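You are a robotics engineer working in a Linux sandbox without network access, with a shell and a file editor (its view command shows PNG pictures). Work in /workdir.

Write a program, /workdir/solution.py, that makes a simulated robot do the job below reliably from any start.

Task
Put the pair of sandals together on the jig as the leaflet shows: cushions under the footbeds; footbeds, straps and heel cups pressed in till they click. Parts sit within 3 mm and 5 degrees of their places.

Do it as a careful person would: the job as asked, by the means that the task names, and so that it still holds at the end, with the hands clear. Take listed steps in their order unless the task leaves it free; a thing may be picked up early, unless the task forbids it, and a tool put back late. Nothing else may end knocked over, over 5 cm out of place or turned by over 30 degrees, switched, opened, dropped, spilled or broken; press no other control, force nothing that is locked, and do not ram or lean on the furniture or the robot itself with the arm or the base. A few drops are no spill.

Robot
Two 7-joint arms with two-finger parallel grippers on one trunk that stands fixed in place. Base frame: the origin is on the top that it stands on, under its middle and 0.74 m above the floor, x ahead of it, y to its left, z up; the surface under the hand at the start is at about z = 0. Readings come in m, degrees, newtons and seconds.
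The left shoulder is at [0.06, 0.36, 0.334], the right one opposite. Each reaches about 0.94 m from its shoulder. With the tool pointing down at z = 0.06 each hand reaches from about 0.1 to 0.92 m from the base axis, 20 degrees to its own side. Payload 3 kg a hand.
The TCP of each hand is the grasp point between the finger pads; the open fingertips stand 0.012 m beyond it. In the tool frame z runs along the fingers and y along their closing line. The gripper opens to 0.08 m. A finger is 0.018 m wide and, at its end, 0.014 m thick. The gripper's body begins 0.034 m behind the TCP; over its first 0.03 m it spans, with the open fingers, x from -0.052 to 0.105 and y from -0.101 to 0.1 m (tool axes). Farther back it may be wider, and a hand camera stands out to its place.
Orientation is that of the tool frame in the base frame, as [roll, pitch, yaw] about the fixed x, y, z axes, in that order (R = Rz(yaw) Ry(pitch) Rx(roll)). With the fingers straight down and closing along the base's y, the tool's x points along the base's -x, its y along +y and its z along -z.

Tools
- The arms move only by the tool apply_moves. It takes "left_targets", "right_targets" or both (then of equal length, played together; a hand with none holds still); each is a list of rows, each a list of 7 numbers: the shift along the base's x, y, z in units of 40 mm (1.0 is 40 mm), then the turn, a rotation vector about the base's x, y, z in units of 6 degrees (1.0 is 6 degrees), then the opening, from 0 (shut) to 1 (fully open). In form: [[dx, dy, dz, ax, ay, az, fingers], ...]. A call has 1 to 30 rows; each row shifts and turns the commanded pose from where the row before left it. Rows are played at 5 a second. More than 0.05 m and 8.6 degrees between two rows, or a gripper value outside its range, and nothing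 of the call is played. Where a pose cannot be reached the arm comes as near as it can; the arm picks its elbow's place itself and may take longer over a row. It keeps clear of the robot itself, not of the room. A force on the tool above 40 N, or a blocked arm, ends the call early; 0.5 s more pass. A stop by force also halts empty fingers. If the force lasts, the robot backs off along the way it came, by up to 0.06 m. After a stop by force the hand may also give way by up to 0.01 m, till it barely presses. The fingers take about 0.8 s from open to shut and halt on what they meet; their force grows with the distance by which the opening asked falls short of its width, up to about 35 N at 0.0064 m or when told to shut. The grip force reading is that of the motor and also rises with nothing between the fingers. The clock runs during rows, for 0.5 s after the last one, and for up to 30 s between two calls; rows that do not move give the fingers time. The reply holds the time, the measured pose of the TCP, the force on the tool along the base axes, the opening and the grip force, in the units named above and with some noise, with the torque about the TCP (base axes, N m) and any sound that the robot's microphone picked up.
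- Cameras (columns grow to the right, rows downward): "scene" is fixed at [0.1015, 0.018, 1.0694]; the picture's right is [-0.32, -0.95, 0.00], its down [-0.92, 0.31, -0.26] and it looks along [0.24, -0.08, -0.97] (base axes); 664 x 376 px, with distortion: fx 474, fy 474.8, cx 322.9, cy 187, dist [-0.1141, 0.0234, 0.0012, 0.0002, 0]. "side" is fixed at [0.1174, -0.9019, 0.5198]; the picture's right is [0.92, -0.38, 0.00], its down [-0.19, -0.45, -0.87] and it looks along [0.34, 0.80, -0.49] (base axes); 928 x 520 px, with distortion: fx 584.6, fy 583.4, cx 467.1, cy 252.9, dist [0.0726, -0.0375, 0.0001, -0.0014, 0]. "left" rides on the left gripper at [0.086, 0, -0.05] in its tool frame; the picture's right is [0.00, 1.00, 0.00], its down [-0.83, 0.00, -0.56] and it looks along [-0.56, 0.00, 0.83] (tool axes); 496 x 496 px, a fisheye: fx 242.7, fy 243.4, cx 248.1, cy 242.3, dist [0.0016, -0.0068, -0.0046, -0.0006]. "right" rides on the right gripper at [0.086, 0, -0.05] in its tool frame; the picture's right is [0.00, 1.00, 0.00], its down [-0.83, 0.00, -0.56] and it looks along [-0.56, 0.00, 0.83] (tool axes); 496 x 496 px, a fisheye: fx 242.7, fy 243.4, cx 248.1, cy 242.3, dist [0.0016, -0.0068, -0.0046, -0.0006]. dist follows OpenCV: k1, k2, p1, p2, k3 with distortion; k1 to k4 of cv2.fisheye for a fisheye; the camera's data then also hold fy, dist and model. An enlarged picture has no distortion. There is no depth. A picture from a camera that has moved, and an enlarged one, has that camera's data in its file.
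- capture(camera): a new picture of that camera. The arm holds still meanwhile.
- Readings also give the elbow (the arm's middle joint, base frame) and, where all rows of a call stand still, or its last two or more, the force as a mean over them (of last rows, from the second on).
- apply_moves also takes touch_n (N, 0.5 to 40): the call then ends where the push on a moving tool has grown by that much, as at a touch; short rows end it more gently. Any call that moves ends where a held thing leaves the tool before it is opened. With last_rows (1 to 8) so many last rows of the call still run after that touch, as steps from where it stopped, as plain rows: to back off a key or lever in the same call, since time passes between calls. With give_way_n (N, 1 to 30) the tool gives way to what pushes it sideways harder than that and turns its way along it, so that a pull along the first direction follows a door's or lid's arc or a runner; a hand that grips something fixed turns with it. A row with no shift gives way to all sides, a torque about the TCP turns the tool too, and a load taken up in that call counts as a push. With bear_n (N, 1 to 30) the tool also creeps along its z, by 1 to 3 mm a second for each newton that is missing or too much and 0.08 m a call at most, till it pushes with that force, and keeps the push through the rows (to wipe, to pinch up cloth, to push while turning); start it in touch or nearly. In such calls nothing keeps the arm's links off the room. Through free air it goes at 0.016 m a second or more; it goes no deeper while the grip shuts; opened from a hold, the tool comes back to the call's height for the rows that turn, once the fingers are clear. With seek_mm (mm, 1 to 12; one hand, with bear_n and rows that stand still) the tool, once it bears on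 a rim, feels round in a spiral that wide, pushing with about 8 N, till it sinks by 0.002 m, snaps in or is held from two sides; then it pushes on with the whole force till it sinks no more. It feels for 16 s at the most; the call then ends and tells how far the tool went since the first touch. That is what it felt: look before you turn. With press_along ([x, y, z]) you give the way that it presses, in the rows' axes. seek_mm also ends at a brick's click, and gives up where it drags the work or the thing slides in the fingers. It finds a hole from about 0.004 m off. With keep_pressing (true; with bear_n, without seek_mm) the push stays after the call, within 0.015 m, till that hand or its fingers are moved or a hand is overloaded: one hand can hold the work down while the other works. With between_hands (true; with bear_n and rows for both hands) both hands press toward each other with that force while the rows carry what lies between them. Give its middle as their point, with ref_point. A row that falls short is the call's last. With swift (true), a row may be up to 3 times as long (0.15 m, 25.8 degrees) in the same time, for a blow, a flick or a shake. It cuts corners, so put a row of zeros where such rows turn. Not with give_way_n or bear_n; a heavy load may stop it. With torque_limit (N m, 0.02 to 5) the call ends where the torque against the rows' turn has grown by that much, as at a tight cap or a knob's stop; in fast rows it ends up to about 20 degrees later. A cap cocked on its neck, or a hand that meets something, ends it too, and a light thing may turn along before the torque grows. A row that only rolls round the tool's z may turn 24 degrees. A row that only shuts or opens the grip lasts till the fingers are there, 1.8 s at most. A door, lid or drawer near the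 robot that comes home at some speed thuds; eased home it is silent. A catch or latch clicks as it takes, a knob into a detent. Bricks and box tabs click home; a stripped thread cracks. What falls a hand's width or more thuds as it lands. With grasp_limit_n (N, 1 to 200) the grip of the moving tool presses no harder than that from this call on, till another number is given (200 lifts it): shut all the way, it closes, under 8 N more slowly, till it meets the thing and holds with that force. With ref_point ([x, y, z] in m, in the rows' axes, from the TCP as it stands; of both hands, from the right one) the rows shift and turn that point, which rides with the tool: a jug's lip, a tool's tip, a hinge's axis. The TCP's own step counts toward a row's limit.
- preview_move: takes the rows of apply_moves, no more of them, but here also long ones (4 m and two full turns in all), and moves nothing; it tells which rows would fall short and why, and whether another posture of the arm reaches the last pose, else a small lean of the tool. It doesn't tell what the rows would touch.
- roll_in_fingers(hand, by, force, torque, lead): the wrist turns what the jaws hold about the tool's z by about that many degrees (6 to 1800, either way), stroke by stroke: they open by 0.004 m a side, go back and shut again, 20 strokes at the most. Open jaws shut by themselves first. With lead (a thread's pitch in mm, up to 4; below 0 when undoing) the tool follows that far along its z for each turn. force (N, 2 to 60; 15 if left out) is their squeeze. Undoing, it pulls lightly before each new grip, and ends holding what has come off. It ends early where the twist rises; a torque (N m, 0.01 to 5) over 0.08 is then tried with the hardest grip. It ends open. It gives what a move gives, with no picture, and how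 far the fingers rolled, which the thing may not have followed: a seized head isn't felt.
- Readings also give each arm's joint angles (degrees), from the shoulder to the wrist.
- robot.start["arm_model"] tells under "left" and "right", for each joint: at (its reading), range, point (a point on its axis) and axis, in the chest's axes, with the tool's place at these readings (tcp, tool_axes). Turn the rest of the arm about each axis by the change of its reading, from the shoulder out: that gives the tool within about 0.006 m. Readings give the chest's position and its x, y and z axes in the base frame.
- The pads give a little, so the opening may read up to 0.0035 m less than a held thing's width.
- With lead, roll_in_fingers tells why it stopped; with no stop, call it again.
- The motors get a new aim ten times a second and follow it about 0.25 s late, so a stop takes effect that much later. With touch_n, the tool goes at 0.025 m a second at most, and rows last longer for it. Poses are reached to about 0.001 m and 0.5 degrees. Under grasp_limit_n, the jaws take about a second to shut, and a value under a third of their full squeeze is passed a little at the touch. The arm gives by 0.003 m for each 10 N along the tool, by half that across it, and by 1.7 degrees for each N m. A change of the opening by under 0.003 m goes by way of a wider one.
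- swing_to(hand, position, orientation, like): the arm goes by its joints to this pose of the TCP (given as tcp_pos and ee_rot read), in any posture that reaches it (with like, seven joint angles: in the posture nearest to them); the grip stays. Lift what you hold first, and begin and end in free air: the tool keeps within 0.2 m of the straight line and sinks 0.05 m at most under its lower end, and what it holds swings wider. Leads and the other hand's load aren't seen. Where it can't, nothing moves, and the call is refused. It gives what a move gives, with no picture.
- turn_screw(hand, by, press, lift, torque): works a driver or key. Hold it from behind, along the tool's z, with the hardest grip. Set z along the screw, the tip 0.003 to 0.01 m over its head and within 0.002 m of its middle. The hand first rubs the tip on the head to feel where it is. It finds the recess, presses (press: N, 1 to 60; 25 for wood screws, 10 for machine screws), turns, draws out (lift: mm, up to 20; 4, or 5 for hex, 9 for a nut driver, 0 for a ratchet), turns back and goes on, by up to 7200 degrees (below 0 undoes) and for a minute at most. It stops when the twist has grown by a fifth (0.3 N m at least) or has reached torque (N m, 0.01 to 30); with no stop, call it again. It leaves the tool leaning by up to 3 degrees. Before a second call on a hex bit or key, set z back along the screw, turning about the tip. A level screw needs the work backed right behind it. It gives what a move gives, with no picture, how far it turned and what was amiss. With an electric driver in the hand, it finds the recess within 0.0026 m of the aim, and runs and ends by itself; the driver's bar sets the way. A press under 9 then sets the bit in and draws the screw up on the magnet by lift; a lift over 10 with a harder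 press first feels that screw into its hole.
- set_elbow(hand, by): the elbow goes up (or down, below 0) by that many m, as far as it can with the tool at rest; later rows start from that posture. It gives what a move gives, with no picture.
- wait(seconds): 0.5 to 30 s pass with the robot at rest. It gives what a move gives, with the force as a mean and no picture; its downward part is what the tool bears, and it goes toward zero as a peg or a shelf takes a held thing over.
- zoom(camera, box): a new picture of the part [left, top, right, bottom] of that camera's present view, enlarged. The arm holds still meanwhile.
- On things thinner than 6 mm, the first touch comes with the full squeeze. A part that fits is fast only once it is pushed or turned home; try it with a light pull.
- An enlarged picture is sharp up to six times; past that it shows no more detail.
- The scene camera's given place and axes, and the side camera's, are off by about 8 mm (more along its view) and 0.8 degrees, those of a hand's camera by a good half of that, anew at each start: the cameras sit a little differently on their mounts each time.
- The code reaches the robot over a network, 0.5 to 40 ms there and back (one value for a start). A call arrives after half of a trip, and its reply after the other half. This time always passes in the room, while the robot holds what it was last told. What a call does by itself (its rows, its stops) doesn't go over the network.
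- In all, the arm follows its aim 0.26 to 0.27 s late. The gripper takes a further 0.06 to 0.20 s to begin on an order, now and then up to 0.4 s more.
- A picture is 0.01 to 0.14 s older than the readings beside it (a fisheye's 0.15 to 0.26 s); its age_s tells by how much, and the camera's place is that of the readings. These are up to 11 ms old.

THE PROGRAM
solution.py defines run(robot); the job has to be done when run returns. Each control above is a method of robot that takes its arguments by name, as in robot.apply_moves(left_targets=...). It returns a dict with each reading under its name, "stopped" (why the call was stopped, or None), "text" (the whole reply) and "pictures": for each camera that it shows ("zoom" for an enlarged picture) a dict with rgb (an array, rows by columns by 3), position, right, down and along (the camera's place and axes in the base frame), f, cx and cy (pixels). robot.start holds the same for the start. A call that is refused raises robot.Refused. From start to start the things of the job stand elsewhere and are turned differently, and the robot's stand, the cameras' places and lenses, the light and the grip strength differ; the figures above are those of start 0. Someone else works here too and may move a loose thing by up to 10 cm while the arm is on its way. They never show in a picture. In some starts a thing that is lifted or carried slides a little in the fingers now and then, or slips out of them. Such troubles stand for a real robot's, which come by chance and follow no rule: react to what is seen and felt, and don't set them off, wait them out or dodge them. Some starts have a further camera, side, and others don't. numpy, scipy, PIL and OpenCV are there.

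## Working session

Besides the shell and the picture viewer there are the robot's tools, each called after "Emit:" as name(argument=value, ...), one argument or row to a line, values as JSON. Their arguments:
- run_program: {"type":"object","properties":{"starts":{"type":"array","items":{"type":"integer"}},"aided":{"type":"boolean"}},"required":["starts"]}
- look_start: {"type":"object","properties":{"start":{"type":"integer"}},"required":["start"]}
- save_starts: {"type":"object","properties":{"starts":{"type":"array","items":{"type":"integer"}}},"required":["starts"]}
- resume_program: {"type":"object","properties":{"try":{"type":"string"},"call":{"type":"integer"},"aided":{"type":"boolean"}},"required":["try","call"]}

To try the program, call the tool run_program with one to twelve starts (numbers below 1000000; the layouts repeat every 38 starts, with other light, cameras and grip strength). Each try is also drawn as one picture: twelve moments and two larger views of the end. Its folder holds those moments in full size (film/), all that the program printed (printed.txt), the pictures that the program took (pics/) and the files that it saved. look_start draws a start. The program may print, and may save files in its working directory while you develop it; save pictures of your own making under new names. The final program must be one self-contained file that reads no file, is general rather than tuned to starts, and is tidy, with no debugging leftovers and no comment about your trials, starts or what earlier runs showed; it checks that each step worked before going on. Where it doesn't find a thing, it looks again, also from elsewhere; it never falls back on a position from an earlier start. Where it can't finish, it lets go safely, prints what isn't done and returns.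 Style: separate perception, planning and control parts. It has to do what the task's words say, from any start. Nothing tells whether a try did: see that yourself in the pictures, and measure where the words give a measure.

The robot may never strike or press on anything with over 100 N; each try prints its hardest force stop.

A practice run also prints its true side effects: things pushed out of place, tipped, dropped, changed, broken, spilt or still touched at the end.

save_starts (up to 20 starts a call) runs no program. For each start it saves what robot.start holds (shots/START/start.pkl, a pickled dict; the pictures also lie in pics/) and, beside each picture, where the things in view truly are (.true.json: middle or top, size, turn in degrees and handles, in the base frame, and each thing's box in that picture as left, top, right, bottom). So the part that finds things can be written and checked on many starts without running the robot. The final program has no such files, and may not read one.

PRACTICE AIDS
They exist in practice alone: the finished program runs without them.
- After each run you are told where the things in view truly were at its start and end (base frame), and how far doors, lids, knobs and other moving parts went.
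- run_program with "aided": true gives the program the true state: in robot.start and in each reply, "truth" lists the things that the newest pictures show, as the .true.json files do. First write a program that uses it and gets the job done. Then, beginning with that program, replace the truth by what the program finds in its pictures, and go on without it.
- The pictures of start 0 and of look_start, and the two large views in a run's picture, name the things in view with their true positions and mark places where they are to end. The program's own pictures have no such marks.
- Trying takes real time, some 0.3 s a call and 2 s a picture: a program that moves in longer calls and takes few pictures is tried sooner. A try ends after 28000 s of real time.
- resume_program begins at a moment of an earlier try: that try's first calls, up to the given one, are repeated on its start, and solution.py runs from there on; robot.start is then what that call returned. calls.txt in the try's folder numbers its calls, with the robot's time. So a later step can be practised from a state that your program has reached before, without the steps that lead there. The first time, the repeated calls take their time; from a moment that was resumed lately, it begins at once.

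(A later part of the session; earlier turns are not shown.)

```bash
cd /workdir/dev; cat src/45_plan.py; cat hooks.py
```

```text
PARKED = DEG * np.array([0, -25, 0, 100, 0, 105, 0])
# A stop of the hand: the tool's pose, how far the fingers may open there, how far above it the swings begin and end,
# the postures for that upper pose with their costs, and a cost for how cramped and how hidden it is.
Stop = namedtuple("Stop", "tool opening lift postures costs cost")
# A transfer of a part, held by one of its holds, from where it lies to a goal pose.
Transfer = namedtuple("Transfer", "cost hand part hold pick goal")
# A pose in which a part is let go over the origin, and the one in which it then comes to rest.
Landing = namedtuple("Landing", "cost pose rest")
# The same at a place of the table, with the hand's stop there.
Berth = namedtuple("Berth", "cost stop pose rest")


def other_hand(hand):
    return HANDS[hand == HANDS[0]]


def cheapest(options):
    return min(filter(None, options), key=lambda option: option.cost, default=None)


def history(part, transfers):
    """Those of some transfers that were tried with a part, or with one of its kind where it lies now."""
    return [old for old in transfers if old.part is part
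            or old.part.kind is part.kind and length(old.pick.tool[:3, 3] - part.middle) < part.kind.shape.radius + 0.02]


def repetition(transfer, failed):
    """A cost for taking or putting a part as in transfers that failed."""
    def alike(a, b):
        return length(difference(a, b)[1]) < 0.2

    return sum(3 * (old.hand == transfer.hand and alike(old.pick.tool, transfer.pick.tool))
               + 2 * alike(old.goal, transfer.goal) + (old.hold.point is transfer.hold.point) for old in history(transfer.part, failed))


def joined(cost, hand, part, hold, pick, place, goal, failed):
    """The transfer between two stops, with those postures favoured at the first from which the second is near."""
    costs = pick.costs + (place.costs + 0.5 * travel(pick.postures[:, None], place.postures)).min(1)
    transfer = Transfer(cost + pick.cost + place.cost, hand, part, hold, pick._replace(costs=costs), goal)
    return transfer._replace(cost=transfer.cost + costs.min() + repetition(transfer, failed))


def in_fingers(tool, part, hold):
    """A part's pose in the tool frame once the fingers have closed on it, which centres it and squares it up."""
    pose = inverse(tool) @ part.pose
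    point, axis = carry(pose, np.multiply(hold.point, MM)), pose[:3, :3] @ hold.axis
    squaring = unit(np.cross(axis, Y)) * np.arctan(length(np.cross(axis, Y)) / (axis[1] + 1e-12))
    return nudge([*point * (1, 0, 1), *squaring]) @ frame(-point) @ pose


def askew(part, hold, shares):
    """Grasps in which the fingers come in askew or off centre, so that they shift the part as they close.

    Each row of shares, from -1 to 1, tells how far a grasp departs from the hold in each way. Gives their costs,
    by how much they miss what the pads can do, their closing lines, the openings that they need and the tool's poses.
    """
    is_round = part.kind.turns == ROUND
    limits = (58 * DEG, 25 * DEG * (not is_round), min(20 * DEG, 5 / hold.width), 35 - hold.width / 2,
              hold.width / 3 * is_round, (14 - hold.rise) / 2, np.pi)
    tilt, skew, roll, sweep, ahead, rise, side = (limits * shares).T
    rise, gape = rise + (14 + hold.rise) / 2, np.abs([sweep, skew, roll]).T @ (2, 18, 22)
    axes = turn(2, side) @ hold.axis if is_round else np.outer(np.where(side > 0, 1, -1), hold.axis)
    axis = axes @ part.pose[:3, :3].T
    down = unit(axis * axis[:, 2:] - Z)
    level = np.stack([np.cross(axis, down), axis, down], -1) @ turn(2, skew) @ turn(0, roll)
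    tools = np.tile(frame(carry(part.pose, np.multiply(hold.point, MM))), (len(shares), 1, 1))
    tools[:, :3, 3] += MM * dot(level, np.c_[ahead, sweep, -rise][:, None])
    tools[:, :3, :3] = level @ turn(1, tilt)
    upper_pad = rise - sweep * np.sin(roll) + hold.width / 2 * np.abs(np.sin(roll))
    off_tip = upper_pad * np.cos(tilt) - ahead * np.sin(tilt) - 12.4
    off_flank = np.abs(upper_pad * np.sin(tilt) + ahead * np.cos(tilt)) - 9
    misses = [off_tip, off_flank, hold.width + gape - 73, 20 * (np.abs(axis[:, 2]) - 0.7)]
    costs = hold.cost + np.abs([skew, roll, sweep, ahead, rise, (off_tip + 2).clip(0)]).T @ (5, 8, 0.1, 0.5, 0.3, 1)
    return costs, np.clip(misses, 0, None).sum(0), axes, (hold.width + gape) * MM, tools


def overhangs(part, tool, opening, leeway):
    """Whether a hand that rises from a pose would catch on a part."""
    skin = carry(inverse(tool), part.skin[::2])
    boxes = hand_boxes(opening + leeway)
    boxes[:len(PALM_BOXES), 1, 2] += 2.5 * MM - leeway
    return any(np.less(*crossing(skin, skin - 0.2 * tool[2, :3], *box)).any() for box in boxes[::-1])


def landings(kind, in_hand):
    """Ways to let go of a held part on the table, so that it lies in one of its rests or tips into it from a lean."""
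    for index, rest in enumerate(rests(kind)):
        axis = unit(np.cross(Z, rest[:3, :3] @ in_hand[2, :3]))
        rotations = Rotation.from_rotvec(np.outer(np.arange(100) * DEG, axis)).as_matrix() @ rest[:3, :3]
        heights = ((kind.shape.centroid - kind.shape.edges[:, 0]) @ rotations[:, 2].T).max(0)
        crest = np.argmax(np.append(heights, 0) < np.maximum.accumulate(np.append(heights, 0)) - 0.05 * MM)
        for degrees in range(int(0.55 * crest) + 1):
            pose = resting(kind, rotations[degrees])
            tool = pose @ inverse(in_hand)
            fall = max(0, 4 * MM - carry(tool, PALM_SKIN)[:, 2].min(), 1.5 * MM - carry(tool, Pilot.HAND_SKIN)[:, 2].min())
            if fall < (2 if kind.undersides else 5) * MM and lean(tool) > np.pi - Planner.STEEPEST:
                yield Landing(20 * bool(index) + 6 * degrees / crest + 2 * (1 + tool[2, 2]), raised(pose, fall), rest)
                break


class Planner:
    """Plans where a hand takes, puts and looks at things, with the other arm parked and some things left out."""
    TILTS = DEG * np.array([0, 14, -14, 23, -23, 28, -28, 32, -32, 40, -40, 48, -48, 53, -53, 58, -58])
    SPARES = ((14 * MM, 0), (10 * MM, 0.3), (7 * MM, 1.5))
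    STEEPEST = 66 * DEG
    PALM_CORNERS, FINGER_CORNERS = (np.concatenate([box_skin(*box, 0.045) for box in boxes])
                                    for boxes in (PALM_BOXES, FINGER_BOXES))

    def __init__(self, chains, scene, *left_out):
        self.chains, self.scene, self.things = chains, scene, scene.others(*left_out)
        self.terrain = Terrain(scene.points(*left_out))
        self.pilots = {hand: Pilot(chains[hand], self.terrain, chains[other_hand(hand)], PARKED) for hand in HANDS}
        self.foot_gap, self._entries = self.pilots[HANDS[0]].foot_gap, {}

    def room(self, tool, part, hold, leeway=0):
        """The opening with which the hand fits around a part, and a cost for how tight it is; None if it doesn't fit."""
        palm, width, leeway = carry(tool, PALM_SKIN), hold.width * MM, leeway + 0.7 * MM * bool(hold.gape)
        if lean(tool) < np.pi - self.STEEPEST or self.terrain.headroom(palm, 4 * MM).min() < 2.5 * MM - leeway:
            return None
        foot_gap = self.foot_gap(carry(tool, Pilot.HAND_SKIN)).min()
        for spare, cost in self.SPARES if foot_gap > MM - 3 * leeway else ():
            opening = min(width + hold.gape * MM + spare, WIDEST)
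            fingers = carry(tool, np.concatenate([*map(finger_skin, np.linspace(width + 5 * MM, opening, 3))]))
            if self.terrain.headroom(fingers, 2 * MM).min() > MM - leeway and not overhangs(part, tool, opening, leeway):
                tight = [self.terrain.headroom(palm, margin * MM).min() < 4 * MM for margin in (8, 12, 18)]
                return opening, cost + 0.5 * sum(tight) + 4 * max(0, 1 - foot_gap / (8 * MM))
        return None

    def stop(self, hand, tool, part, hold, leeway=0):
        """How a hand gets to a pose at which it holds a part; None where it can't."""
        room = self.room(tool, part, hold, leeway)
        if room is None:
            return None
        skin, hand_skin = part.sparse_skin, carry(tool, Pilot.HAND_SKIN)
        depth = max(skin[:, 2].max() - hand_skin[:, 2].min(), -self.terrain.headroom(np.r_[skin, hand_skin], 18 * MM).min())
        lift = np.clip(depth + 26 * MM, 0.05, 0.14)
        key = (hand, *np.round(tool[:3, 3] / 0.004), *np.round(tool[:3, :2].ravel(), 1))
        if key not in self._entries:
            self._entries[key] = self.pilots[hand].entry(tool, raised(tool, lift))
        postures, costs = self._entries[key]
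        if not len(postures):
            return None
        hidden = 1 - in_sight(skin + 15 * MM * Z, carry(tool, CAMERA_MOUNT[:3, 3]) + 15 * MM * Z, self.things).mean()
        return Stop(tool, room[0], lift, postures, costs, room[1] + 2 * hidden)

    def grasps(self, part, holds):
        """Ways to take a part, the easiest first: a cost, the hold and the tool poses that fit, from the deepest on."""
        count = max(2, part.kind.turns)
        options = [(hold.cost + 4.5 * abs(tilt), hold, tilt) for hold in holds for tilt in self.TILTS]
        for cost, hold, tilt in sorted(options, key=lambda option: option[0]):
            point = carry(part.pose, np.multiply(hold.point, MM))
            rises = MM * np.arange(hold.rise, min(11.6 / np.cos(tilt), 9 / abs(np.sin(tilt) + 1e-9)), 0.7)
            axes = turn(2, 2 * np.pi * np.arange(count) / count) @ hold.axis if count == ROUND else [hold.axis, -hold.axis]
            for axis in axes @ part.pose[:3, :3].T:
                if abs(axis[2]) < 0.7:
                    down = unit(axis * axis[2] - Z)
                    rotation = np.transpose([np.cross(axis, down), axis, down]) @ turn(1, tilt)
                    tools = [frame(point - rise * down, rotation) for rise in rises]
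                    yield cost + 2 * abs(axis[2]), hold, filter(partial(self.room, part=part, hold=hold), tools)

    def awkward_grasps(self, part):
        """Grasps for a part in a tight corner, found by varying its holds at random till the hand has room."""
        random, found = np.random.default_rng(0), []
        for hold in part.kind.holds:
            shares, least = random.uniform(-1, 1, (1200 // len(part.kind.holds), 7)), np.inf
            for spread in np.geomspace(0.5, 0.02, 100):
                trials = np.clip(shares + random.normal(0, spread, shares.shape) * (random.random(shares.shape) < 0.5), -1, 1)
                rating = self.rate_askew(*askew(part, hold, trials))
                shares, least = np.where((rating < least)[:, None], trials, shares), np.minimum(rating, least)
            for cost, off_pad, axis, opening, tool in zip(*askew(part, hold, shares)):
                varied = hold._replace(axis=axis, gape=opening / MM - hold.width)
                if not off_pad and (room := self.room(tool, part, varied)):
                    found.append((cost + room[1] + 3 * (1 + tool[2, 2]), varied, [tool]))
        return sorted(found, key=lambda grasp: grasp[0])[:200]

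    def rate_askew(self, costs, off_pad, _, openings, tools):
        """A cost for each of many grasps, made up mostly of by how much the hand lacks room."""
        finger = self.FINGER_CORNERS + Y * (openings[:, None, None] + 8 * MM) / 2
        for points, beside, above in ((self.PALM_CORNERS, 8, 2.6), (np.hstack([finger, finger * (1, -1, 1)]), 2, 0.5)):
            points = points @ tools[:, :3, :3].transpose(0, 2, 1) + tools[:, None, :3, 3]
            gaps = np.array([self.terrain.headroom(points, beside * MM) / MM - above, self.foot_gap(points) / MM - 1])
            costs = costs + (4 * (-gaps.min(2)).clip(0) + 0.3 * (4 - gaps.min(2)).clip(0)).sum(0) + (gaps < 0).sum((0, 2))
        return costs + 10 * off_pad

    def to_seat(self, part, seat, failed):
        """The easiest transfer of a part to its seat, unlike those that failed; None if there is none."""
        best, kind = None, part.kind
        goals = [Thing(kind, pose) for pose in twins(kind, raised(seat, kind.drop * MM))]
        moves = [goal.pose @ inverse(part.pose) for goal in goals]
        for cost, hold, tools in self.grasps(part, [hold for hold in kind.holds if hold.cost < FLIMSY]):
            if best and cost + 1.5 > best.cost:
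                continue
            tool = next((tool for tool in tools if any(self.room(move @ tool, goal, hold) for move, goal in zip(moves, goals))), None)
            for hand in HANDS if tool is not None else ():
                pick = self.stop(hand, tool, part, hold)
                if pick is None or (best and cost + pick.cost + pick.costs.min() + 1 > best.cost):
                    continue
                for move, goal in zip(moves, goals):
                    if place := self.stop(hand, move @ tool, goal, hold):
                        slant = 3 * (1 + place.tool[2, 2])
                        best = cheapest([best, joined(cost + slant, hand, part, hold, pick, place, goal.pose, failed)])
        return best

    def relay(self, part, failed):
        """The easiest transfer of a part to a free place elsewhere, upright if that can be; None if there is none."""
        return (self.relay_by(self.grasps(part, part.kind.holds), part, failed) if len(history(part, failed)) % 4 < 3 else None
                ) or self.relay_by(self.awkward_grasps(part), part, failed)

    def relay_by(self, grasps, part, failed):
        options = []
        for cost, hold, tools in grasps:
            for tool in islice(tools, 1):
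                if landing := cheapest(landings(part.kind, in_fingers(tool, part, hold))):
                    options.append((cost + landing.cost, hold, tool))
        best, spots = None, [spot for spot in self.free_spots if length(spot - part.middle) > 0.13]
        for (cost, hold, tool), hand in product(sorted(options, key=lambda option: option[0]), HANDS):
            if best and cost + 1.5 > best.cost:
                break
            pick = self.stop(hand, tool, part, hold)
            if pick and (berth := self.berth(hand, part.kind, hold, in_fingers(tool, part, hold), spots, pick.postures)):
                best = cheapest([best, joined(cost, hand, part, hold, pick, berth.stop, berth.pose, failed)])
        return best

    @cached_property
    def bare(self):
        return cKDTree(self.scene.bare)

    @cached_property
    def free_spots(self):
        """Some spots of bare table, those first that are well clear of all else, near the jig and in easy reach."""
        jig = self.scene.all_of(JIG)[0].middle
        spots = lattice(np.arange(0.16, 0.62, 0.02), jig[1] + np.arange(-0.5, 0.5, 0.02), [0])
        spots = spots[(self.bare.query(spots)[0] < 5 * MM) & (self.terrain.headroom(spots, 0.03) == 0)]
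        strain = np.min([np.abs(length((spots - chain.shoulder)[:, :2]) - 0.48) + 0.3 * length(jig - chain.shoulder)
                         for chain in self.chains.values()], axis=0)
        crowd = sum(np.sqrt(-self.terrain.headroom(spots, margin).clip(-0.3)) for margin in (0.06, 0.09, 0.12, 0.18))
        return spread_out(spots[np.argsort(strain + 0.3 * length(spots - jig) + 0.5 * crowd)], 0.05, 20)

    def berth(self, hand, kind, hold, in_hand, spots, postures):
        """How a hand, coming from some postures, can let go of a part at the first of some spots that will do, or None."""
        for landing, spot in product(sorted(landings(kind, in_hand), key=lambda option: option.cost), spots):
            options = []
            for place in [frame(spot, rotation) for rotation in turn(2, np.arange(12) * 30 * DEG)]:
                pose, rest = place @ landing.pose, place @ landing.rest
                shadow = Thing(kind, rest).sparse_skin * (1, 1, 0)
                bare = self.bare.query(shadow + 15 * MM * unit(shadow - spot))[0] < 8 * MM
                if bare.mean() > 0.95 and self.terrain.headroom(shadow, 18 * MM).min() == 0:
                    if stop := self.stop(hand, pose @ inverse(in_hand), Thing(kind, pose), hold):
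                        costs = stop.costs + 0.5 * travel(postures[:, None], stop.postures)
                        options.append(Berth(stop.cost + costs.min(), stop, pose, rest))
            if options:
                return cheapest(options)
        return None

    def clearance(self, part, failed):
        """A relay of a loose neighbour that keeps the hands from a part; None if that wouldn't help."""
        def distance(other):
            return cKDTree(other.sparse_skin).query(part.middle)[0]

        neighbours = sorted((other for other in self.scene.loose(*KINDS) if other is not part), key=distance)[:4]
        for count in range(1, len(neighbours) + 1):
            if Planner(self.chains, self.scene, part, *neighbours[:count]).relay(part, ()):
                relays = (Planner(self.chains, self.scene, other).relay(other, failed) for other in neighbours[count - 1::-1])
                return next(filter(None, relays), None)
        return None

    def outlook(self, hand, point, distance, earlier=()):
        """Postures, with their costs, from which a hand's camera sees a point, unlike the earlier tool poses."""
        def traits(tool):
            lens = carry(tool, CAMERA_MOUNT[:3, 3])
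            return np.r_[tool[:3, 0], 2 * unit(point - lens) @ tool[:3, :3], 2 * unit(point - lens)]

        options, pilot, known = [], self.pilots[hand], [traits(tool) for tool in earlier]
        for bearing, slant, yaw, pitch in DEG * lattice(range(0, 360, 45), (10, 25, 38), range(0, 360, 45), (0, 25)):
            sight, rotation = turn(2, bearing) @ turn(1, slant) @ Z, turn(2, yaw) @ DOWN @ turn(1, pitch)
            tool = frame(point + distance * sight - rotation @ CAMERA_MOUNT[:3, 3], rotation)
            aside, below, _ = -sight @ rotation @ CAMERA_MOUNT[:3, :3]
            if np.hypot(aside, below + 0.2) < 0.36:
                novelty = min((length(traits(tool) - other) for other in known), default=0)
                options.append((abs(slant - 25 * DEG) + 0.3 * pitch - novelty, tool, sight))
        found = []
        for cost, tool, sight in sorted(options, key=lambda option: option[0]):
            ray = point + np.linspace(0.1, distance, 12)[:, None] * sight
            if min(self.terrain.headroom(carry(tool, Pilot.HAND_SKIN), 0.03).min() - 0.03,
                   self.terrain.headroom(ray, 18 * MM).min()) > 0:
                postures, costs = pilot.rated_postures(tool)
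                if len(postures) and pilot.foot_gap(ray * (1, 1, 0)).min() > -0.04:
                    found.append((postures, costs + 3 * cost))
            if len(found) == 6:
                break
        return tuple(map(np.concatenate, zip(*found))) or (np.zeros((0, 7)), np.zeros(0))

    def station(self, hand, y):
        """Postures, with their costs, from which a hand's camera looks down on a strip of the table."""
        rotation = turn(2, -np.sign(self.pilots[hand].chain.shoulder[1]) * 90 * DEG) @ DOWN @ turn(1, 20 * DEG)
        return self.pilots[hand].rated_postures(frame((0.42, y, 0.5) - rotation @ CAMERA_MOUNT[:3, 3], rotation))




# ---- development hooks (not part of the final program) ----
import os, pickle, time, traceback, json
np.set_printoptions(precision=2,suppress=True,linewidth=220)
_LOG=open('dev.txt','w',buffering=1); _N=[0]; _J=[None]; _TRUTH=[None]; _T0=time.time()
def _log(*a):
    t=_J[0].mover.body.readings['time'] if _J[0] else 0
    print(f'{t:7.1f}',*a,file=_LOG)
def _e(a,b):
    s,r=difference(b,a); return np.r_[s/MM,r/DEG].round(1)
def _overlay(v,t,others,text):
    im=v.rgb[...,::-1].copy()
    for p,c in ((t[0],None),):
        tr=_trace(v,p,others,max(.5*MM,1.3*v.pixel_size(p.middle)))
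        met=(tr.strengths*np.exp(-.5*(tr.distances/max(.8*MM,1.3*v.pixel_size(p.middle)))**2)).max(1,initial=0)
        for u,m in zip(v.project(tr.points),met): cv2.circle(im,tuple(int(round(a)) for a in u),1,(0,255,0) if m>.35 else (0,0,255),-1)
    cv2.putText(im,text,(3,14),0,.45,(0,0,0),3);cv2.putText(im,text,(3,14),0,.45,(0,255,255),1)
    return im
_trace=trace_edges; _align=align
def _true(kind,pose):
    if not _TRUTH[0]: return ''
    m=Thing(kind,pose).middle; L=[t for t in _TRUTH[0] if t['name'].replace('sandal ','')==kind.name]
    if not L: return ''
    t=min(L,key=lambda t:length(m-t['centre'])); per=360/kind.turns
    dy=(np.degrees(np.arctan2(pose[1,0],pose[0,0]))-t['yaw']-(90 if kind is JIG else 0)+per/2)%per-per/2
    return f"TRUE-err {((m-t['centre'])/MM).round(1)} yaw {dy*(kind.turns<3):.1f} tilt {lean(pose)/DEG:.1f}/{t['tilt']}"
def align(views,thing,others,loose,reach,pivot=None,**k):
    import sys
    who=sys._getframe(1).f_code.co_name; corr=views[0].eye.correction
    m=_align(views,thing,others,loose,reach,pivot,**k)
    if _IN: _ML.append((views,Thing(thing.kind,thing.pose),list(others),loose,reach,pivot,m)); return m
    if who in('matches','<listcomp>','<genexpr>','glance','fitted'): return m
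    return _rec(who,corr,views,thing,others,loose,reach,pivot,m,k)
_IN=[]
def _group(name):
    f=getattr(Scout,name)
    def g(self,*a):
        _IN.append(1); _ML.clear()
        try: return f(self,*a)
        finally:
            _IN.clear()
            if _ML:
                i=max(range(len(_ML)),key=lambda i:_ML[i][-1].edges+any(t.pose is _ML[i][-1].pose for t in self.scene.things))
                _rec(name+(f'*{i}' if i else ''),_ML[0][0][0].eye.correction,*_ML[0][:-1],_ML[i][-1],{})
    setattr(Scout,name,g)
for _n in ('measure_load','sits','study'): _group(_n)
_ML=[]
def _rec(who,corr,views,thing,others,loose,reach,pivot,m,k):
    _N[0]+=1; v=views[0]
    _log(f'  #{_N[0]} {who} {thing.kind.name} e{m.edges:.2f} c{m.colour:.2f} s{m.sight:.2f} d',_e(m.pose,thing.pose),_true(thing.kind,m.pose), _e(v.eye.correction,np.eye(4)) if k else '')
    os.makedirs('fits',exist_ok=True)
    try: cv2.imwrite(f'fits/{_N[0]}.jpg',_overlay(v,[Thing(thing.kind,m.pose)],others,f'{_N[0]} {who} {thing.kind.name} {m.edges:.2f}'),[1,85])
    except Exception as e: _log('overlay',e)
    pickle.dump(dict(who=who,views=[x.no for x in views],corr=corr,cast=v.eye.cast,kind=thing.kind.name,pose=thing.pose,others=[(o.kind.name,o.pose) for o in others],loose=loose,reach=reach,pivot=pivot,out=tuple(m),truth=_TRUTH[0]),open('fits.pkl','ab'))
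    return m
_view=Arm.view; _V=[0]
def _v(self,*a,**k):
    v=_view(self,*a,**k); _V[0]+=1; v.no=_V[0]
    d={k:x for k,x in v.__dict__.items() if k not in('eye','rgb')}; d['jpg']=cv2.imencode('.jpg',v.rgb[...,::-1],[1,96,cv2.IMWRITE_JPEG_SAMPLING_FACTOR,cv2.IMWRITE_JPEG_SAMPLING_FACTOR_444])[1]; d['hand']=self.hand; d['corr']=v.eye.correction; d['cast']=v.eye.cast; d['time']=self.body.readings['time']
    pickle.dump(d,open('views.pkl','ab')); return v
Arm.view=_v
def _wrap(cls,name,fmt=lambda *a,**k:'',post=None):
    f=getattr(cls,name,None)
    if f is None: return
    def g(self,*a,**k):
        _log(name,fmt(*a,**k))
        try: r=f(self,*a,**k)
        except Setback as s:
            if not hasattr(s,'seen'): s.seen=1; _log('SETBACK in',name,':',s,np.round(_J[0].mover.arm.reading('joint angles')))
            raise
        if post: post(self,r)
        return r
    setattr(cls,name,g)
def _dump(tag):
    j=_J[0]; sc=j.scene
    pickle.dump(dict(things=[(t.kind.name,t.pose,t.merit,None if t.base is None else sc.things.index(t.base)) for t in sc.things],obstacles=sc.obstacles.astype(np.float16)[:0 if tag[0]=='t' else None],bare=sc.bare.astype(np.float16)[:0 if tag[0]=='t' else None],eyes={h:(a.eye.correction,a.eye.cast) for h,a in j.mover.arms.items()},model=_START['arm_model'],chest=_START['chest position']),open(f'scene_{tag}.pkl','wb'))
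def _post_bear(self,r):
    for t in self.scene.things: _log('   found',t.kind.name,t.middle.round(3),round(t.merit,2),'lean',round(lean(t.pose)/DEG))
    _dump('0')
_wrap(Scout,'get_bearings',post=_post_bear)
for _n in ('survey','calibrate'): _wrap(Scout,_n)
_wrap(Scout,'search_near',lambda p,k:f'{p.round(3)} {[x.name for x in k]}')
_wrap(Scout,'study',lambda g:f'{g.kind.name} {g.middle.round(3)} {g.merit:.2f}')
_wrap(Job,'step',lambda k,s:f'======== {k.name} {s} real {time.time()-_T0:.0f} cpu {time.process_time():.0f}')
_wrap(Job,'pick',lambda t:_dump('t%d'%_J[0].mover.body.readings['time']) or f'{t.hand} {t.part.kind.name} at {t.part.middle.round(3)} lean {lean(t.part.pose)/DEG:.0f} hold {np.round(t.hold.point)} w{t.hold.width:.0f} tilt {lean(t.pick.tool@frame(rotation=DOWN))/DEG:.0f} cost {t.cost:.1f} lift {t.pick.lift:.3f}')
for _n in ('insert','set_down','lower_here','wind_up','inspect'): _wrap(Job,_n)
_call=Body.call
def _c(self,control,**k):
    try: r=_call(self,control,**k)
    except Setback as s: _log('    REFUSED',control,k.get('position'),np.round(k.get('like',0)),s); raise
    R=self.readings; extra=[x for x in R['text'].split('\n') if not x.startswith(('left_','left joints','right_','right joints','chest','time','stopped','truth','stops so far'))]
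    h=_J[0].mover.arm.hand
    if control!='wait' or r or extra:
        rows=k.get(h+'_targets'); d=f"{len(rows)}x {(np.sum(rows,0)[:3]*40).round(1)} f{rows[-1][6]*80:.0f}" if rows else ''
        _log('   ',control[:5],d,{a:b for a,b in k.items() if a.endswith(('_n','_mm'))} or '',R[h+'_tcp_pos'],'F',R[h+'_wrist_force'],'op',R[h+'_opening'],(r or '').replace('stopped in ','').replace('the force on the tool changed by as much as was asked','TOUCH').split('; the comm')[0][:150],[e[:110] for e in extra] or '',np.round(R[h+'_joint angles']) if control=='swing_to' else '')
    return r
Body.call=_c
_run=run
def run(robot):
    global _START
    _START=robot.start
    class Proxy:
        def __getattr__(self,n):
            f=getattr(robot,n)
            if n in('start','Refused'): return f
            def g(**k):
                r=f(**k)
                if 'truth' in r: _TRUTH[0]=r['truth']
                return r
            return g
    init=Job.__init__
    def _i(self,r): init(self,r); _J[0]=self
    Job.__init__=_i
    import threading,_thread
    dog=threading.Timer(2400,_thread.interrupt_main); dog.daemon=True; dog.start()
    dog2=threading.Timer(2500,lambda:os._exit(1)); dog2.daemon=True; dog2.start()
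    try: _run(Proxy())
    except (Exception,KeyboardInterrupt): traceback.print_exc(file=_LOG); print(traceback.format_exc()[-900:])
    dog.cancel(); dog2.cancel()
    _dump('end'); _log('END real',round(time.time()-_T0),'cpu',round(time.process_time()))
```

```bash
cd /workdir; grep -n "step ====" runs/032_start27/dev.txt | head -30; grep -n -E "heard|SETBACK" runs/032_start27/dev.txt | cut -c1-230 | head -50
```

```text
63:  177.1 step ======== left sole -1 real 428 cpu 63
89:  208.6 step ======== right sole 1 real 462 cpu 65
122:  247.6 step ======== heel cushion -1 real 495 cpu 67
151:  281.9 step ======== ball cushion -1 real 525 cpu 70
181:  318.0 step ======== heel cushion 1 real 555 cpu 72
206:  349.5 step ======== ball cushion 1 real 587 cpu 75
232:  381.7 step ======== left footbed -1 real 613 cpu 77
269:  457.9 step ======== right footbed 1 real 710 cpu 100
294:  488.1 step ======== toe strap -1 real 738 cpu 101
324:  524.2 step ======== toe strap 1 real 771 cpu 103
350:  555.5 step ======== instep strap -1 real 802 cpu 104
377:  589.6 step ======== instep strap 1 real 847 cpu 105
239:  391.2 SETBACK in pick : the left footbed isn't where it was [  59.   46.   11.   93.  -12.   43. -104.]
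266:  454.8     apply 8x [ -0.1   0.3 -14.2] f0 {'touch_n': 5} [0.3208, 0.0665, 0.0548] F [-0.2, -0.6, 1.2] op 0.0422 row 8 (right hand): TOUCH ['heard: snap'] 
291:  485.0     apply 8x [  0.4   0.2 -13.7] f0 {'touch_n': 5} [0.3215, -0.0479, 0.0549] F [-0.3, 0.3, 1.0] op 0.0422 row 7 (left hand): TOUCH ['heard: snap'] 
321:  521.0     apply 11x [ -0.3  -0.3 -17.8] f0 {'touch_n': 5} [0.3844, 0.0649, 0.0569] F [-0.6, 1.3, 1.2] op 0.0699 row 11 (right hand): TOUCH ['heard: snap'] 
347:  552.3     apply 11x [  0.4  -0.2 -16.9] f0 {'touch_n': 5} [0.3845, -0.0467, 0.0562] F [0.3, 0.6, -0.4] op 0.07 row 9 (right hand): TOUCH ['heard: snap'] 
374:  586.4     apply 11x [ -0.1  -0.5 -17.8] f0 {'touch_n': 5} [0.3432, 0.0652, 0.0596] F [1.2, 0.1, 0.1] op 0.0548 row 10 (left hand): TOUCH ['heard: snap'] 
404:  626.1     apply 2x [-3.  -0.5 17.2] f0  [0.354, -0.0467, 0.0773] F [0.1, -1.2, -0.9] op 0.0543  ['heard: pop'] 
411:  632.7 SETBACK in insert : the robot refused a call (row 1 steps farther than a row can; nothing moved) [  18.   32.   16.  114.   24.   90. -156.]
442:  677.8     apply 11x [  0.4   0.2 -18.2] f0 {'touch_n': 5} [0.3518, -0.0453, 0.0671] F [0.4, 0.0, -0.4] op 0.0544 row 8 (right hand): TOUCH ['heard: snap'] 
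447:  684.8 SETBACK in insert : the instep strap can't be made out in the fingers [  -2.   21.   39.  128.   14.   69. -149.]
456:  700.4 SETBACK in set_down : the instep strap isn't where it was [ -10.   12.   18.  142.    4.   68. -173.]
493:  767.2     apply 2x [-1.1  0.9 16.1] f0  [0.3429, -0.0438, 0.0705] F [0.0, -0.9, 0.4] op 0.0548  ['heard: pop'] 
497:  771.9     apply 11x [ -0.3   0.2 -16.9] f0 {'touch_n': 5} [0.3434, -0.0458, 0.0595] F [0.1, 0.8, -1.1] op 0.0548 row 11 (left hand): TOUCH ['heard: snap'] 
509:  785.0 SETBACK in insert : it doesn't go into its place [  45.   14.   10.  138.   -3.   29. -124.]
527:  810.9 SETBACK in pick : the instep strap isn't where it was [64. 45.  3. 87. -3. 48. 64.]
560:  873.5     apply 1x [0.8 1.3 0. ] f0  [0.3437, -0.0459, 0.0748] F [0.2, 0.4, -0.2] op 0.0553  ['heard: pop'] 
616:  917.6     apply 11x [ -0.4   0.4 -18. ] f0 {'touch_n': 5} [0.3454, -0.0451, 0.0681] F [0.1, -0.3, 1.0] op 0.0551 row 7 (left hand): TOUCH ['heard: snap'] 
634:  932.2 SETBACK in insert : it doesn't go into its place [ 56.  15.  -3. 132.  12.  42.  43.]
658:  969.4 SETBACK in pick : the instep strap slipped out of the fingers [ 10.   4.   2. 170.   1.   6.  14.]
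705: 1051.7 SETBACK in insert : it doesn't go into its place [  1.   5.  43. 154. -47.  18. -91.]
721: 1079.9 SETBACK in pick : the instep strap isn't where it was [ 64.  45.   1.  87.  -1.  48. -57.]
825: 1200.5 SETBACK in insert : it doesn't go into its place [ 46.  10.   9. 141.   0.  25. -37.]
858: 1244.1     apply 11x [  0.3  -0.3 -17.7] f0 {'touch_n': 5} [0.3446, -0.0457, 0.085] F [2.1, 1.5, -0.6] op 0.0159 row 11 (left hand): TOUCH ['heard: pop'] 
859: 1246.2     apply 8x [0. 0. 0.] f0 {'bear_n': 14} [0.3438, -0.0462, 0.0768] F [-1.1, 4.7, 12.9] op 0.0159  ['heard: snap'] 
873: 1263.1 SETBACK in insert : it doesn't go into its place [ 49.  12.   6. 138.  -2.  30. -33.]
924: 1327.7     apply 11x [  0.1  -0.3 -17.5] f0 {'touch_n': 5} [0.3315, -0.0453, 0.0631] F [1.3, -1.2, -0.2] op 0.0549 row 5 (left hand): TOUCH ['heard: pop'] 
953: 1352.2     apply 11x [  0.4   0.3 -17.2] f0 {'touch_n': 5} [0.3328, -0.0461, 0.0554] F [-0.4, 0.3, 1.9] op 0.0549 row 11 (left hand): TOUCH ['heard: snap'] 
970: 1367.0 SETBACK in insert : it doesn't go into its place [ 54.  10.   2. 143. -34.  22. -93.]
987: 1394.4 SETBACK in pick : the instep strap isn't where it was [  58.   46.    9.   87.   -8.   48. -137.]
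1088: 1518.1 SETBACK in insert : it doesn't go into its place [ 71.  11. -14. 142. -67.  25. -60.]
1089: 1518.1 SETBACK in step : the instep strap couldn't be put in [ 71.  11. -14. 142. -67.  25. -60.]
```

```bash
cd /workdir; sed -n 362,412p runs/032_start27/dev.txt | cut -c1-220; echo ...; sed -n 484,509p runs/032_start27/dev.txt | cut -c1-220
```

```text
  571.9     apply 1x [0. 0. 0.] f0  [0.5699, 0.308, 0.0294] F [-0.3, 0.4, -0.5] op 0.0548   
  573.0     apply 3x [ 0.   0.  64.4] f0  [0.5685, 0.3082, 0.0917] F [-0.1, 0.1, 0.2] op 0.0548   
  574.1   #83 measure_load instep strap e0.79 c0.92 s0.92 d [ 0.1  0.2 -0.2  0.4 -0.1 -0.1] TRUE-err [ 0.7 -0.7  0.2] yaw 0.3 tilt 0.2/0 
  574.1 insert 
  575.3     swing   [0.5693, 0.3078, 0.1216] F [0.6, 0.3, 0.0] op 0.0548   [ -2.  15.   7. 135.  -3.  30. -35.]
  577.9     swing   [0.3438, 0.0651, 0.1259] F [0.7, -0.4, 0.2] op 0.0548   [ 10.   1.  36. 155.  -1.  24.  46.]
  578.9   #84 measure_load instep strap e0.86 c0.86 s0.94 d [-0.3 -0.1 -0.   0.1  0.2 -0.1] TRUE-err [ 0.4 -0.1  0.3] yaw 0.0 tilt 0.4/0 
  578.9   #85 track left sole e0.88 c0.86 s0.72 d [-0.3 -0.3  0.   0.  -0.  -0.2] TRUE-err [0.  0.1 0.3] yaw -0.3 tilt 0.0/0 
  581.9     apply 11x [ -0.5   0.2 -50.2] f0 {'touch_n': 6} [0.3425, 0.0648, 0.0749] F [-0.1, -0.2, 0.1] op 0.0548   
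  583.0   #86 measure_load instep strap e0.88 c0.86 s0.91 d [ 0.2 -0.1  0.1  0.   0.2  0. ] TRUE-err [ 0.5 -0.3 -0.6] yaw -0.4 tilt 0.2/0 
  583.0   #87 track left sole e0.90 c0.81 s0.50 d [ 0.  -0.3 -0.2  0.  -0.  -0.1] TRUE-err [ 0.  -0.2  0.1] yaw -0.4 tilt 0.0/0 
  584.0     apply 1x [ 0.4  0.2 -2.6] f0  [0.3431, 0.0656, 0.0728] F [-0.1, 0.5, -0.1] op 0.0548   
  586.4     apply 11x [ -0.1  -0.5 -17.8] f0 {'touch_n': 5} [0.3432, 0.0652, 0.0596] F [1.2, 0.1, 0.1] op 0.0548 row 10 (left hand): TOUCH ['heard: snap'] 
  587.4     apply 1x [0. 0. 0.] f70  [0.3431, 0.0663, 0.0592] F [0.1, -0.1, -0.5] op 0.0698   
  589.6     apply 3x [ 0.   0.  66.7] f70  [0.3424, 0.0652, 0.1288] F [0.1, 0.4, 0.6] op 0.0698   
  589.6 step ======== instep strap 1 real 847 cpu 105
  589.6 pick right instep strap at [ 0.12 -0.23  0.01] lean 90 hold [ 0.  0. 37.] w51 tilt 53 cost 14.0 lift 0.050
  593.0     swing   [0.4386, 0.3603, 0.6271] F [0.6, -0.2, -0.1] op 0.0698   [ -1. -25.   1. 100.   0. 105.  -0.]
  594.4     swing   [0.4646, -0.2464, 0.458] F [0.2, -0.2, -0.4] op 0.0798   [ 14. -16.   2. 116.  -0.  94.   0.]
  596.5     swing   [0.1278, -0.2266, 0.0688] F [-0.9, -1.0, -0.3] op 0.0798   [ 56.   9.   6. 164.  -2.  61.   1.]
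  597.7     apply 1x [0. 0. 0.] f65  [0.1277, -0.2263, 0.069] F [0.5, 0.5, 0.2] op 0.0648   
  598.7   #88 track instep strap e0.93 c0.97 s1.00 d [ 0.2 -0.3  0.2 -0.   0.  -0. ] TRUE-err [-0.6  0.2  0.1] yaw -0.1 tilt 90.0/90 
  600.6     apply 6x [ -0.2  -0.2 -29.9] f65 {'touch_n': 6} [0.1269, -0.2267, 0.038] F [-0.6, 0.1, 0.8] op 0.0648   
  601.6   #89 track instep strap e0.93 c0.97 s1.00 d [-0.1  0.   0.  -0.   0.  -0.1] TRUE-err [-0.7  0.2  0.1] yaw -0.2 tilt 90.0/90 
  603.0     apply 4x [  0.5   0.  -18.9] f65 {'touch_n': 6} [0.1287, -0.2251, 0.0202] F [0.0, -0.8, -0.2] op 0.0648   
  603.8     apply 1x [-1.3 -1.5 -1.1] f65  [0.1272, -0.2272, 0.0191] F [-0.7, 0.3, 0.2] op 0.0648   
  604.5     apply 1x [0.2 0.6 0. ] f65  [0.1273, -0.2273, 0.019] F [0.1, -0.1, -0.1] op 0.0648   
  605.3     apply 1x [0.1 0.7 0.1] f65  [0.1275, -0.2262, 0.02] F [-0.7, -0.1, 0.8] op 0.0648   
  606.8     apply 1x [0. 0. 0.] f0  [0.1276, -0.2262, 0.0198] F [-0.4, 1.2, 0.1] op 0.0543   
  607.8     apply 2x [ 0.   0.  49.2] f0  [0.1263, -0.228, 0.0685] F [-0.8, -0.3, 0.1] op 0.0543   
  608.8   #90 measure_load instep strap e0.83 c0.98 s0.95 d [-0.1  0.5  0.2 -0.   0.  -0.1] TRUE-err [-0.1  0.  -0.3] yaw -86.0 tilt 89.8/90 
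  608.8 insert 
  610.8     swing   [0.262, -0.033, 0.1733] F [0.0, 0.4, -0.4] op 0.0543   [ 50.   0.   7. 142.   4.  62. -38.]
  614.3     swing   [0.3542, -0.0466, 0.1346] F [-0.1, 0.4, 0.2] op 0.0543   [  26.   16.   12.  130.   21.   66. -155.]
  615.3   #91 measure_load instep strap e0.90 c0.63 s0.97 d [-0.3  0.4  0.2  0.  -0.2  0. ] TRUE-err [-0.6 -0.2  0.6] yaw 0.2 tilt 0.3/1 
  615.3   #92 track right sole e0.79 c0.67 s0.44 d [ 1.1  0.6 -0.2 -0.  -0.   0.4] TRUE-err [ 0.7  0.2 -0.3] yaw -0.0 tilt 0.0/0 
  616.3     apply 1x [ 1.3  0.6 -2.8] f0  [0.3552, -0.0455, 0.1325] F [-0.4, -0.6, -0.3] op 0.0543   
  619.1     apply 11x [  0.2  -0.4 -50.1] f0 {'touch_n': 6} [0.354, -0.046, 0.0799] F [-0.4, -0.4, -0.3] op 0.0543   
  620.1   #93 measure_load instep strap e0.90 c0.70 s0.76 d [-0.1  0.1 -0.  -0.1  0.  -0. ] TRUE-err [-0.7  0.  -0. ] yaw 0.2 tilt 0.2/0 
  620.1   #94 track right sole e0.81 c0.64 s0.24 d [-1.  -0.4  0.1 -0.   0.  -0.1] TRUE-err [-0.4 -0.2 -0.2] yaw -0.1 tilt 0.0/0 
  623.0     apply 11x [  0.3  -0.4 -17.9] f0 {'touch_n': 5} [0.3564, -0.0468, 0.0669] F [-0.6, 0.1, 1.3] op 0.0543 row 11 (right hand): TOUCH  
  625.2     apply 8x [0. 0. 0.] f0 {'bear_n': 14} [0.3574, -0.046, 0.0654] F [-2.8, -3.7, 15.3] op 0.0543   
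  626.1     apply 2x [-3.  -0.5 17.2] f0  [0.354, -0.0467, 0.0773] F [0.1, -1.2, -0.9] op 0.0543  ['heard: pop'] 
  627.1   #95 measure_load*20 instep strap e0.46 c0.03 s0.41 d [ 33.2  -0.6  22.1  -1.5 -58.9  -0.2] TRUE-err [8.7 0.6 7.8] yaw 0.6 tilt 59.0/4 
  627.1   #96 track right sole e0.36 c0.41 s0.25 d [ 0.1  0.2 -0.3  0.  -0.  -0. ] TRUE-err [ 1.8 -0.1 -6.5] yaw -0.1 tilt 0.0/1 
  630.6     apply 10x [-9.2  0.1 -8.6] f0  [0.3502, -0.0468, 0.076] F [-0.7, 0.5, 1.4] op 0.0545 row 5 (right hand): the force on the tool passed its limit at 40 N (the readings are from after the stop)  
  631.8     apply 7x [-5.3  0.3 -7.3] f0  [0.3558, -0.0445, 0.0862] F [-1.9, 0.5, 4.9] op 0.0545 row 4 (right hand): the force on the tool passed its limit at 54 N (the readings are from after the stop)  
  631.8     REFUSED apply_moves None 0 the robot refused a call (row 1 steps farther than a row can; nothing moved)
  632.7     apply 2x [ 0.   0.  46.3] f0  [0.3551, -0.0456, 0.1304] F [-0.1, 0.3, 0.1] op 0.0545   
  632.7 SETBACK in insert : the robot refused a call (row 1 steps farther than a row can; nothing moved) [  18.   32.   16.  114.   24.   90. -156.]
  632.7 set_down 
...
  757.1     apply 1x [ 0.1 -0.4 -2.9] f0  [0.343, -0.0461, 0.0724] F [-0.5, 0.4, -0.6] op 0.0548   
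  757.9     apply 1x [-0.3  0.6 -0.2] f0  [0.343, -0.045, 0.0721] F [0.0, 0.0, -1.0] op 0.0548   
  758.6     apply 1x [-0.3 -0.5  0.1] f0  [0.3417, -0.0446, 0.0729] F [-0.3, 0.7, -1.4] op 0.0548   
  759.4     apply 1x [ 1.  -0.9 -0.7] f0  [0.3424, -0.0459, 0.0716] F [0.3, -1.0, 0.0] op 0.0548   
  760.1     apply 1x [0.3 0.4 0.6] f0  [0.3436, -0.0451, 0.0724] F [-0.2, -0.2, -1.1] op 0.0548   
  760.9     apply 1x [-0.9 -0.4 -0.2] f0  [0.3423, -0.0459, 0.0716] F [-1.0, 0.3, -1.0] op 0.0548   
  761.6     apply 1x [0.4 0.4 0.6] f0  [0.3424, -0.0455, 0.0724] F [-0.3, 0.4, -0.7] op 0.0548   
  764.1     apply 11x [  0.3   0.  -17.7] f0 {'touch_n': 5} [0.3438, -0.0464, 0.06] F [0.2, 0.2, -0.6] op 0.0548 row 10 (left hand): TOUCH  
  766.3     apply 8x [0. 0. 0.] f0 {'bear_n': 14} [0.3438, -0.0464, 0.0591] F [-4.2, 4.4, 12.4] op 0.0548   
  767.2     apply 2x [-1.1  0.9 16.1] f0  [0.3429, -0.0438, 0.0705] F [0.0, -0.9, 0.4] op 0.0548  ['heard: pop'] 
  768.3   #119 measure_load instep strap e0.74 c0.81 s0.90 d [ 0.1 -0.2  0.2  0.  -0.2 -0.1] TRUE-err [-0.6 -0.1 -0.1] yaw -0.2 tilt 0.3/1 
  768.3   #120 track right sole e0.36 c0.44 s0.44 d [ 0.6 -0.8  0.1  0.  -0.  -0.6] TRUE-err [ 0.  -2.2 -9.2] yaw -0.6 tilt 0.0/1 
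  769.3     apply 1x [ 0.7 -1.4  1.6] f0  [0.3437, -0.0455, 0.0715] F [-0.9, 0.1, -0.3] op 0.0548   
  771.9     apply 11x [ -0.3   0.2 -16.9] f0 {'touch_n': 5} [0.3434, -0.0458, 0.0595] F [0.1, 0.8, -1.1] op 0.0548 row 11 (left hand): TOUCH ['heard: snap'] 
  774.1     apply 8x [0. 0. 0.] f0 {'bear_n': 18} [0.3437, -0.0461, 0.0592] F [-4.6, 5.4, 14.9] op 0.0548   
  775.0     apply 2x [-1.   0.8 15.9] f0  [0.3429, -0.0455, 0.0691] F [-0.2, -0.5, -1.0] op 0.0548   
  776.0   #121 measure_load instep strap e0.71 c0.78 s0.92 d [ 0.2  0.1  0.2 -0.  -0.2  0.2] TRUE-err [-0.2  0.4  0. ] yaw 0.4 tilt 0.3/1 
  776.0   #122 track right sole e0.43 c0.42 s0.44 d [ 1.6 -0.6  0.1 -0.  -0.  -0.3] TRUE-err [  1.   -1.  -10.2] yaw -0.3 tilt 0.0/1 
  777.0     apply 1x [ 0.4 -0.5  2.5] f0  [0.343, -0.0456, 0.0713] F [0.1, -0.3, -0.8] op 0.0548   
  777.8     apply 1x [ 0.4 -0.4  0.6] f0  [0.3445, -0.0457, 0.0721] F [0.2, -0.1, -1.1] op 0.0548   
  778.5     apply 1x [-1.1 -0.3 -0.2] f0  [0.3432, -0.047, 0.0717] F [0.9, -0.9, 0.4] op 0.0548   
  779.3     apply 1x [0.2 1.  0.2] f0  [0.3432, -0.0459, 0.0711] F [0.4, 0.2, -0.9] op 0.0548   
  781.7     apply 11x [  0.2  -0.1 -16.7] f0 {'touch_n': 5} [0.3434, -0.0449, 0.0594] F [0.3, -1.8, -0.1] op 0.0548 row 10 (left hand): TOUCH  
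  783.9     apply 8x [0. 0. 0.] f0 {'bear_n': 22} [0.3436, -0.045, 0.0591] F [-2.7, 3.2, 21.7] op 0.0548   
  785.0     apply 3x [ 0.   0.  66.4] f0  [0.343, -0.0452, 0.1161] F [-0.1, -0.2, -2.0] op 0.0548   
  785.0 SETBACK in insert : it doesn't go into its place [  45.   14.   10.  138.   -3.   29. -124.]
```

```bash
cd /workdir; grep -n -E " (61[5-9]|62[0-9])\.[0-9]" runs/032_start27/calls.txt | cut -c1-260 | head -30; head -3 runs/032_start27/calls.txt | cut -c1-200; grep -h -B4 -A6 "heard: pop" runs/031_start21/dev.txt runs/032_start31/dev.txt | cut -c1-200
```

```text
554:554 615.3 s wait
555:555 615.3 s zoom
556:556 615.5 s zoom
557:557 616.3 s apply_moves
558:558 619.1 s apply_moves
559:559 620.1 s wait
560:560 620.1 s zoom
561:561 620.3 s capture
562:562 623.0 s apply_moves
563:563 625.2 s apply_moves
564:564 626.1 s apply_moves
565:565 627.1 s wait
566:566 627.1 s zoom
567:567 628.9 s capture
1 1.9 s swing_to
2 3.8 s swing_to
3 5.7 s swing_to
  801.0   #100 track right sole e0.89 c0.76 s0.65 d [-0.1 -0.1 -0.  -0.   0.   0. ] TRUE-err [-0.2 -0.6  0.2] yaw -0.0 tilt 0.1/0 
  802.1     apply 1x [ 0.1 -0.7 -1.8] f0  [0.3839, -0.3451, 0.0742] F [0.6, -0.9, 0.6] op 0.0701   
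  802.8     apply 1x [-0.1 -0.8 -0.7] f0  [0.3842, -0.3461, 0.0732] F [0.1, 0.6, -0.1] op 0.0701   
  805.4     apply 11x [ -0.4   0.2 -17.2] f0 {'touch_n': 5} [0.3833, -0.3471, 0.061] F [1.1, 0.2, 1.5] op 0.0701 row 10 (right hand): TOUCH ['heard: snap'] 
  806.3     apply 1x [0. 0. 0.] f80  [0.3833, -0.3471, 0.061] F [0.0, 0.3, -0.5] op 0.0802  ['heard: pop'] 
  808.7     apply 3x [ 0.   0.  57.7] f80  [0.3832, -0.3491, 0.1198] F [0.3, 0.0, -0.4] op 0.0802   
  808.7 SETBACK in insert : it doesn't sit right [  3.   6.  -2. 146.   1.  62.   0.]
  808.7 pick left toe strap at [ 0.39 -0.35  0.05] lean 0 hold [ 0.  0. 24.] w71 tilt 0 cost 3.7 lift 0.055
  811.2     swing   [0.4388, -0.36, 0.6268] F [1.0, -0.5, 0.4] op 0.0802   [  0. -25.  -0. 100.  -0. 105.  -0.]
  814.0     swing   [0.4622, 0.048, 0.3312] F [0.4, -0.3, 0.4] op 0.0749   [ 43.  14.  -5.  99.  -0.  99. -52.]
  816.2     swing   [0.3852, -0.3454, 0.113] F [-0.8, 0.3, 0.1] op 0.0749   [  64.   58.    2.   60.   -1.   62. -114.]
--
  625.0     apply 1x [-0.2  0.4 -2.2] f0  [0.3845, -0.245, 0.0723] F [0.4, -0.1, -0.5] op 0.0698   
  625.8     apply 1x [-0.1 -0.7 -0.7] f0  [0.3847, -0.2462, 0.071] F [-0.2, 0.3, -0.6] op 0.0698   
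  626.5     apply 1x [-0.3  0.5  0.6] f0  [0.3845, -0.2453, 0.0721] F [-1.9, -0.4, -0.7] op 0.0698   
  629.1     apply 11x [ -0.1  -0.4 -18. ] f0 {'touch_n': 5} [0.384, -0.2464, 0.0584] F [0.3, 0.3, 0.8] op 0.0698 row 10 (right hand): TOUCH ['heard: snap'] 
  630.0     apply 1x [0. 0. 0.] f80  [0.383, -0.2459, 0.0584] F [0.5, 0.6, 0.0] op 0.0801  ['heard: pop'] 
  632.1     apply 3x [ 0.   0.  57.4] f80  [0.3811, -0.2449, 0.1163] F [-0.1, 1.0, -0.7] op 0.0801   
  632.1 SETBACK in insert : it doesn't sit right [-10.  -3.  29. 158.  10.  38.  11.]
  632.1 pick left toe strap at [ 0.38 -0.25  0.05] lean 0 hold [ 0.  0. 24.] w71 tilt 0 cost 3.6 lift 0.055
  635.1     swing   [0.4389, -0.3597, 0.6276] F [-0.8, -0.6, 0.0] op 0.0801   [  0. -25.   0. 100.   0. 105.  -0.]
  638.7     swing   [0.5186, -0.1213, 0.2692] F [-0.9, -0.4, -0.9] op 0.08   [ 44.  24.   3.  96.  -1.  61. -88.]
  640.1     swing   [0.3844, -0.2452, 0.1124] F [0.0, -0.4, 0.8] op 0.08   [  60.   40.    2.   94.   -2.   46. -118.]
```

```bash
cd /workdir; cat > dev/exp4.py <<'E'
import numpy as np
H='right'
def run(robot):
    f=[0.0]
    def show(r,tag):
        ex=[x for x in r['text'].split('\n') if x.startswith('heard')]
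        print(tag,r[H+'_tcp_pos'],r[H+'_wrist_force'],r[H+'_wrist_torque'],r[H+'_opening'],(r['stopped'] or '')[:40],ex)
    def mv(tag,d,n=1,**k):
        r=robot.apply_moves(**{H+'_targets':[[*(np.array(d)/n/40).tolist(),0,0,0,f[0]]]*n},**k); show(r,tag)
    def tr():
        r=robot.capture(camera=H)
        ex=[x for x in r['text'].split('\n') if x.startswith('heard')]
        for t in r['truth']:
            if ('instep' in t['name'] or 'right sole' in t['name'] or 'toe' in t['name']or 'right foot' in t['name']) and t['centre'][1]<0: print('    ',t['name'],t['centre'],t['yaw'],t['tilt'],ex)
    show(robot.start,'start'); tr()
    VARIANT(mv,tr,f,robot,show)
def VARIANT(mv,tr,f,robot,show):
    mv('bear25',[0,0,0],8,bear_n=25,press_along=[0,0,-1]); tr()
    for i in range(10): mv('up',[0,0,1.5])
    tr()
    mv('down',[0,0,-14],10,touch_n=5); tr()
    mv('bear14',[0,0,0],8,bear_n=14,press_along=[0,0,-1]); tr()
    for i in range(8): mv('up',[0,0,1.5])
    tr()
E
cp dev/exp4.py solution.py
```

```text
(no output)
```

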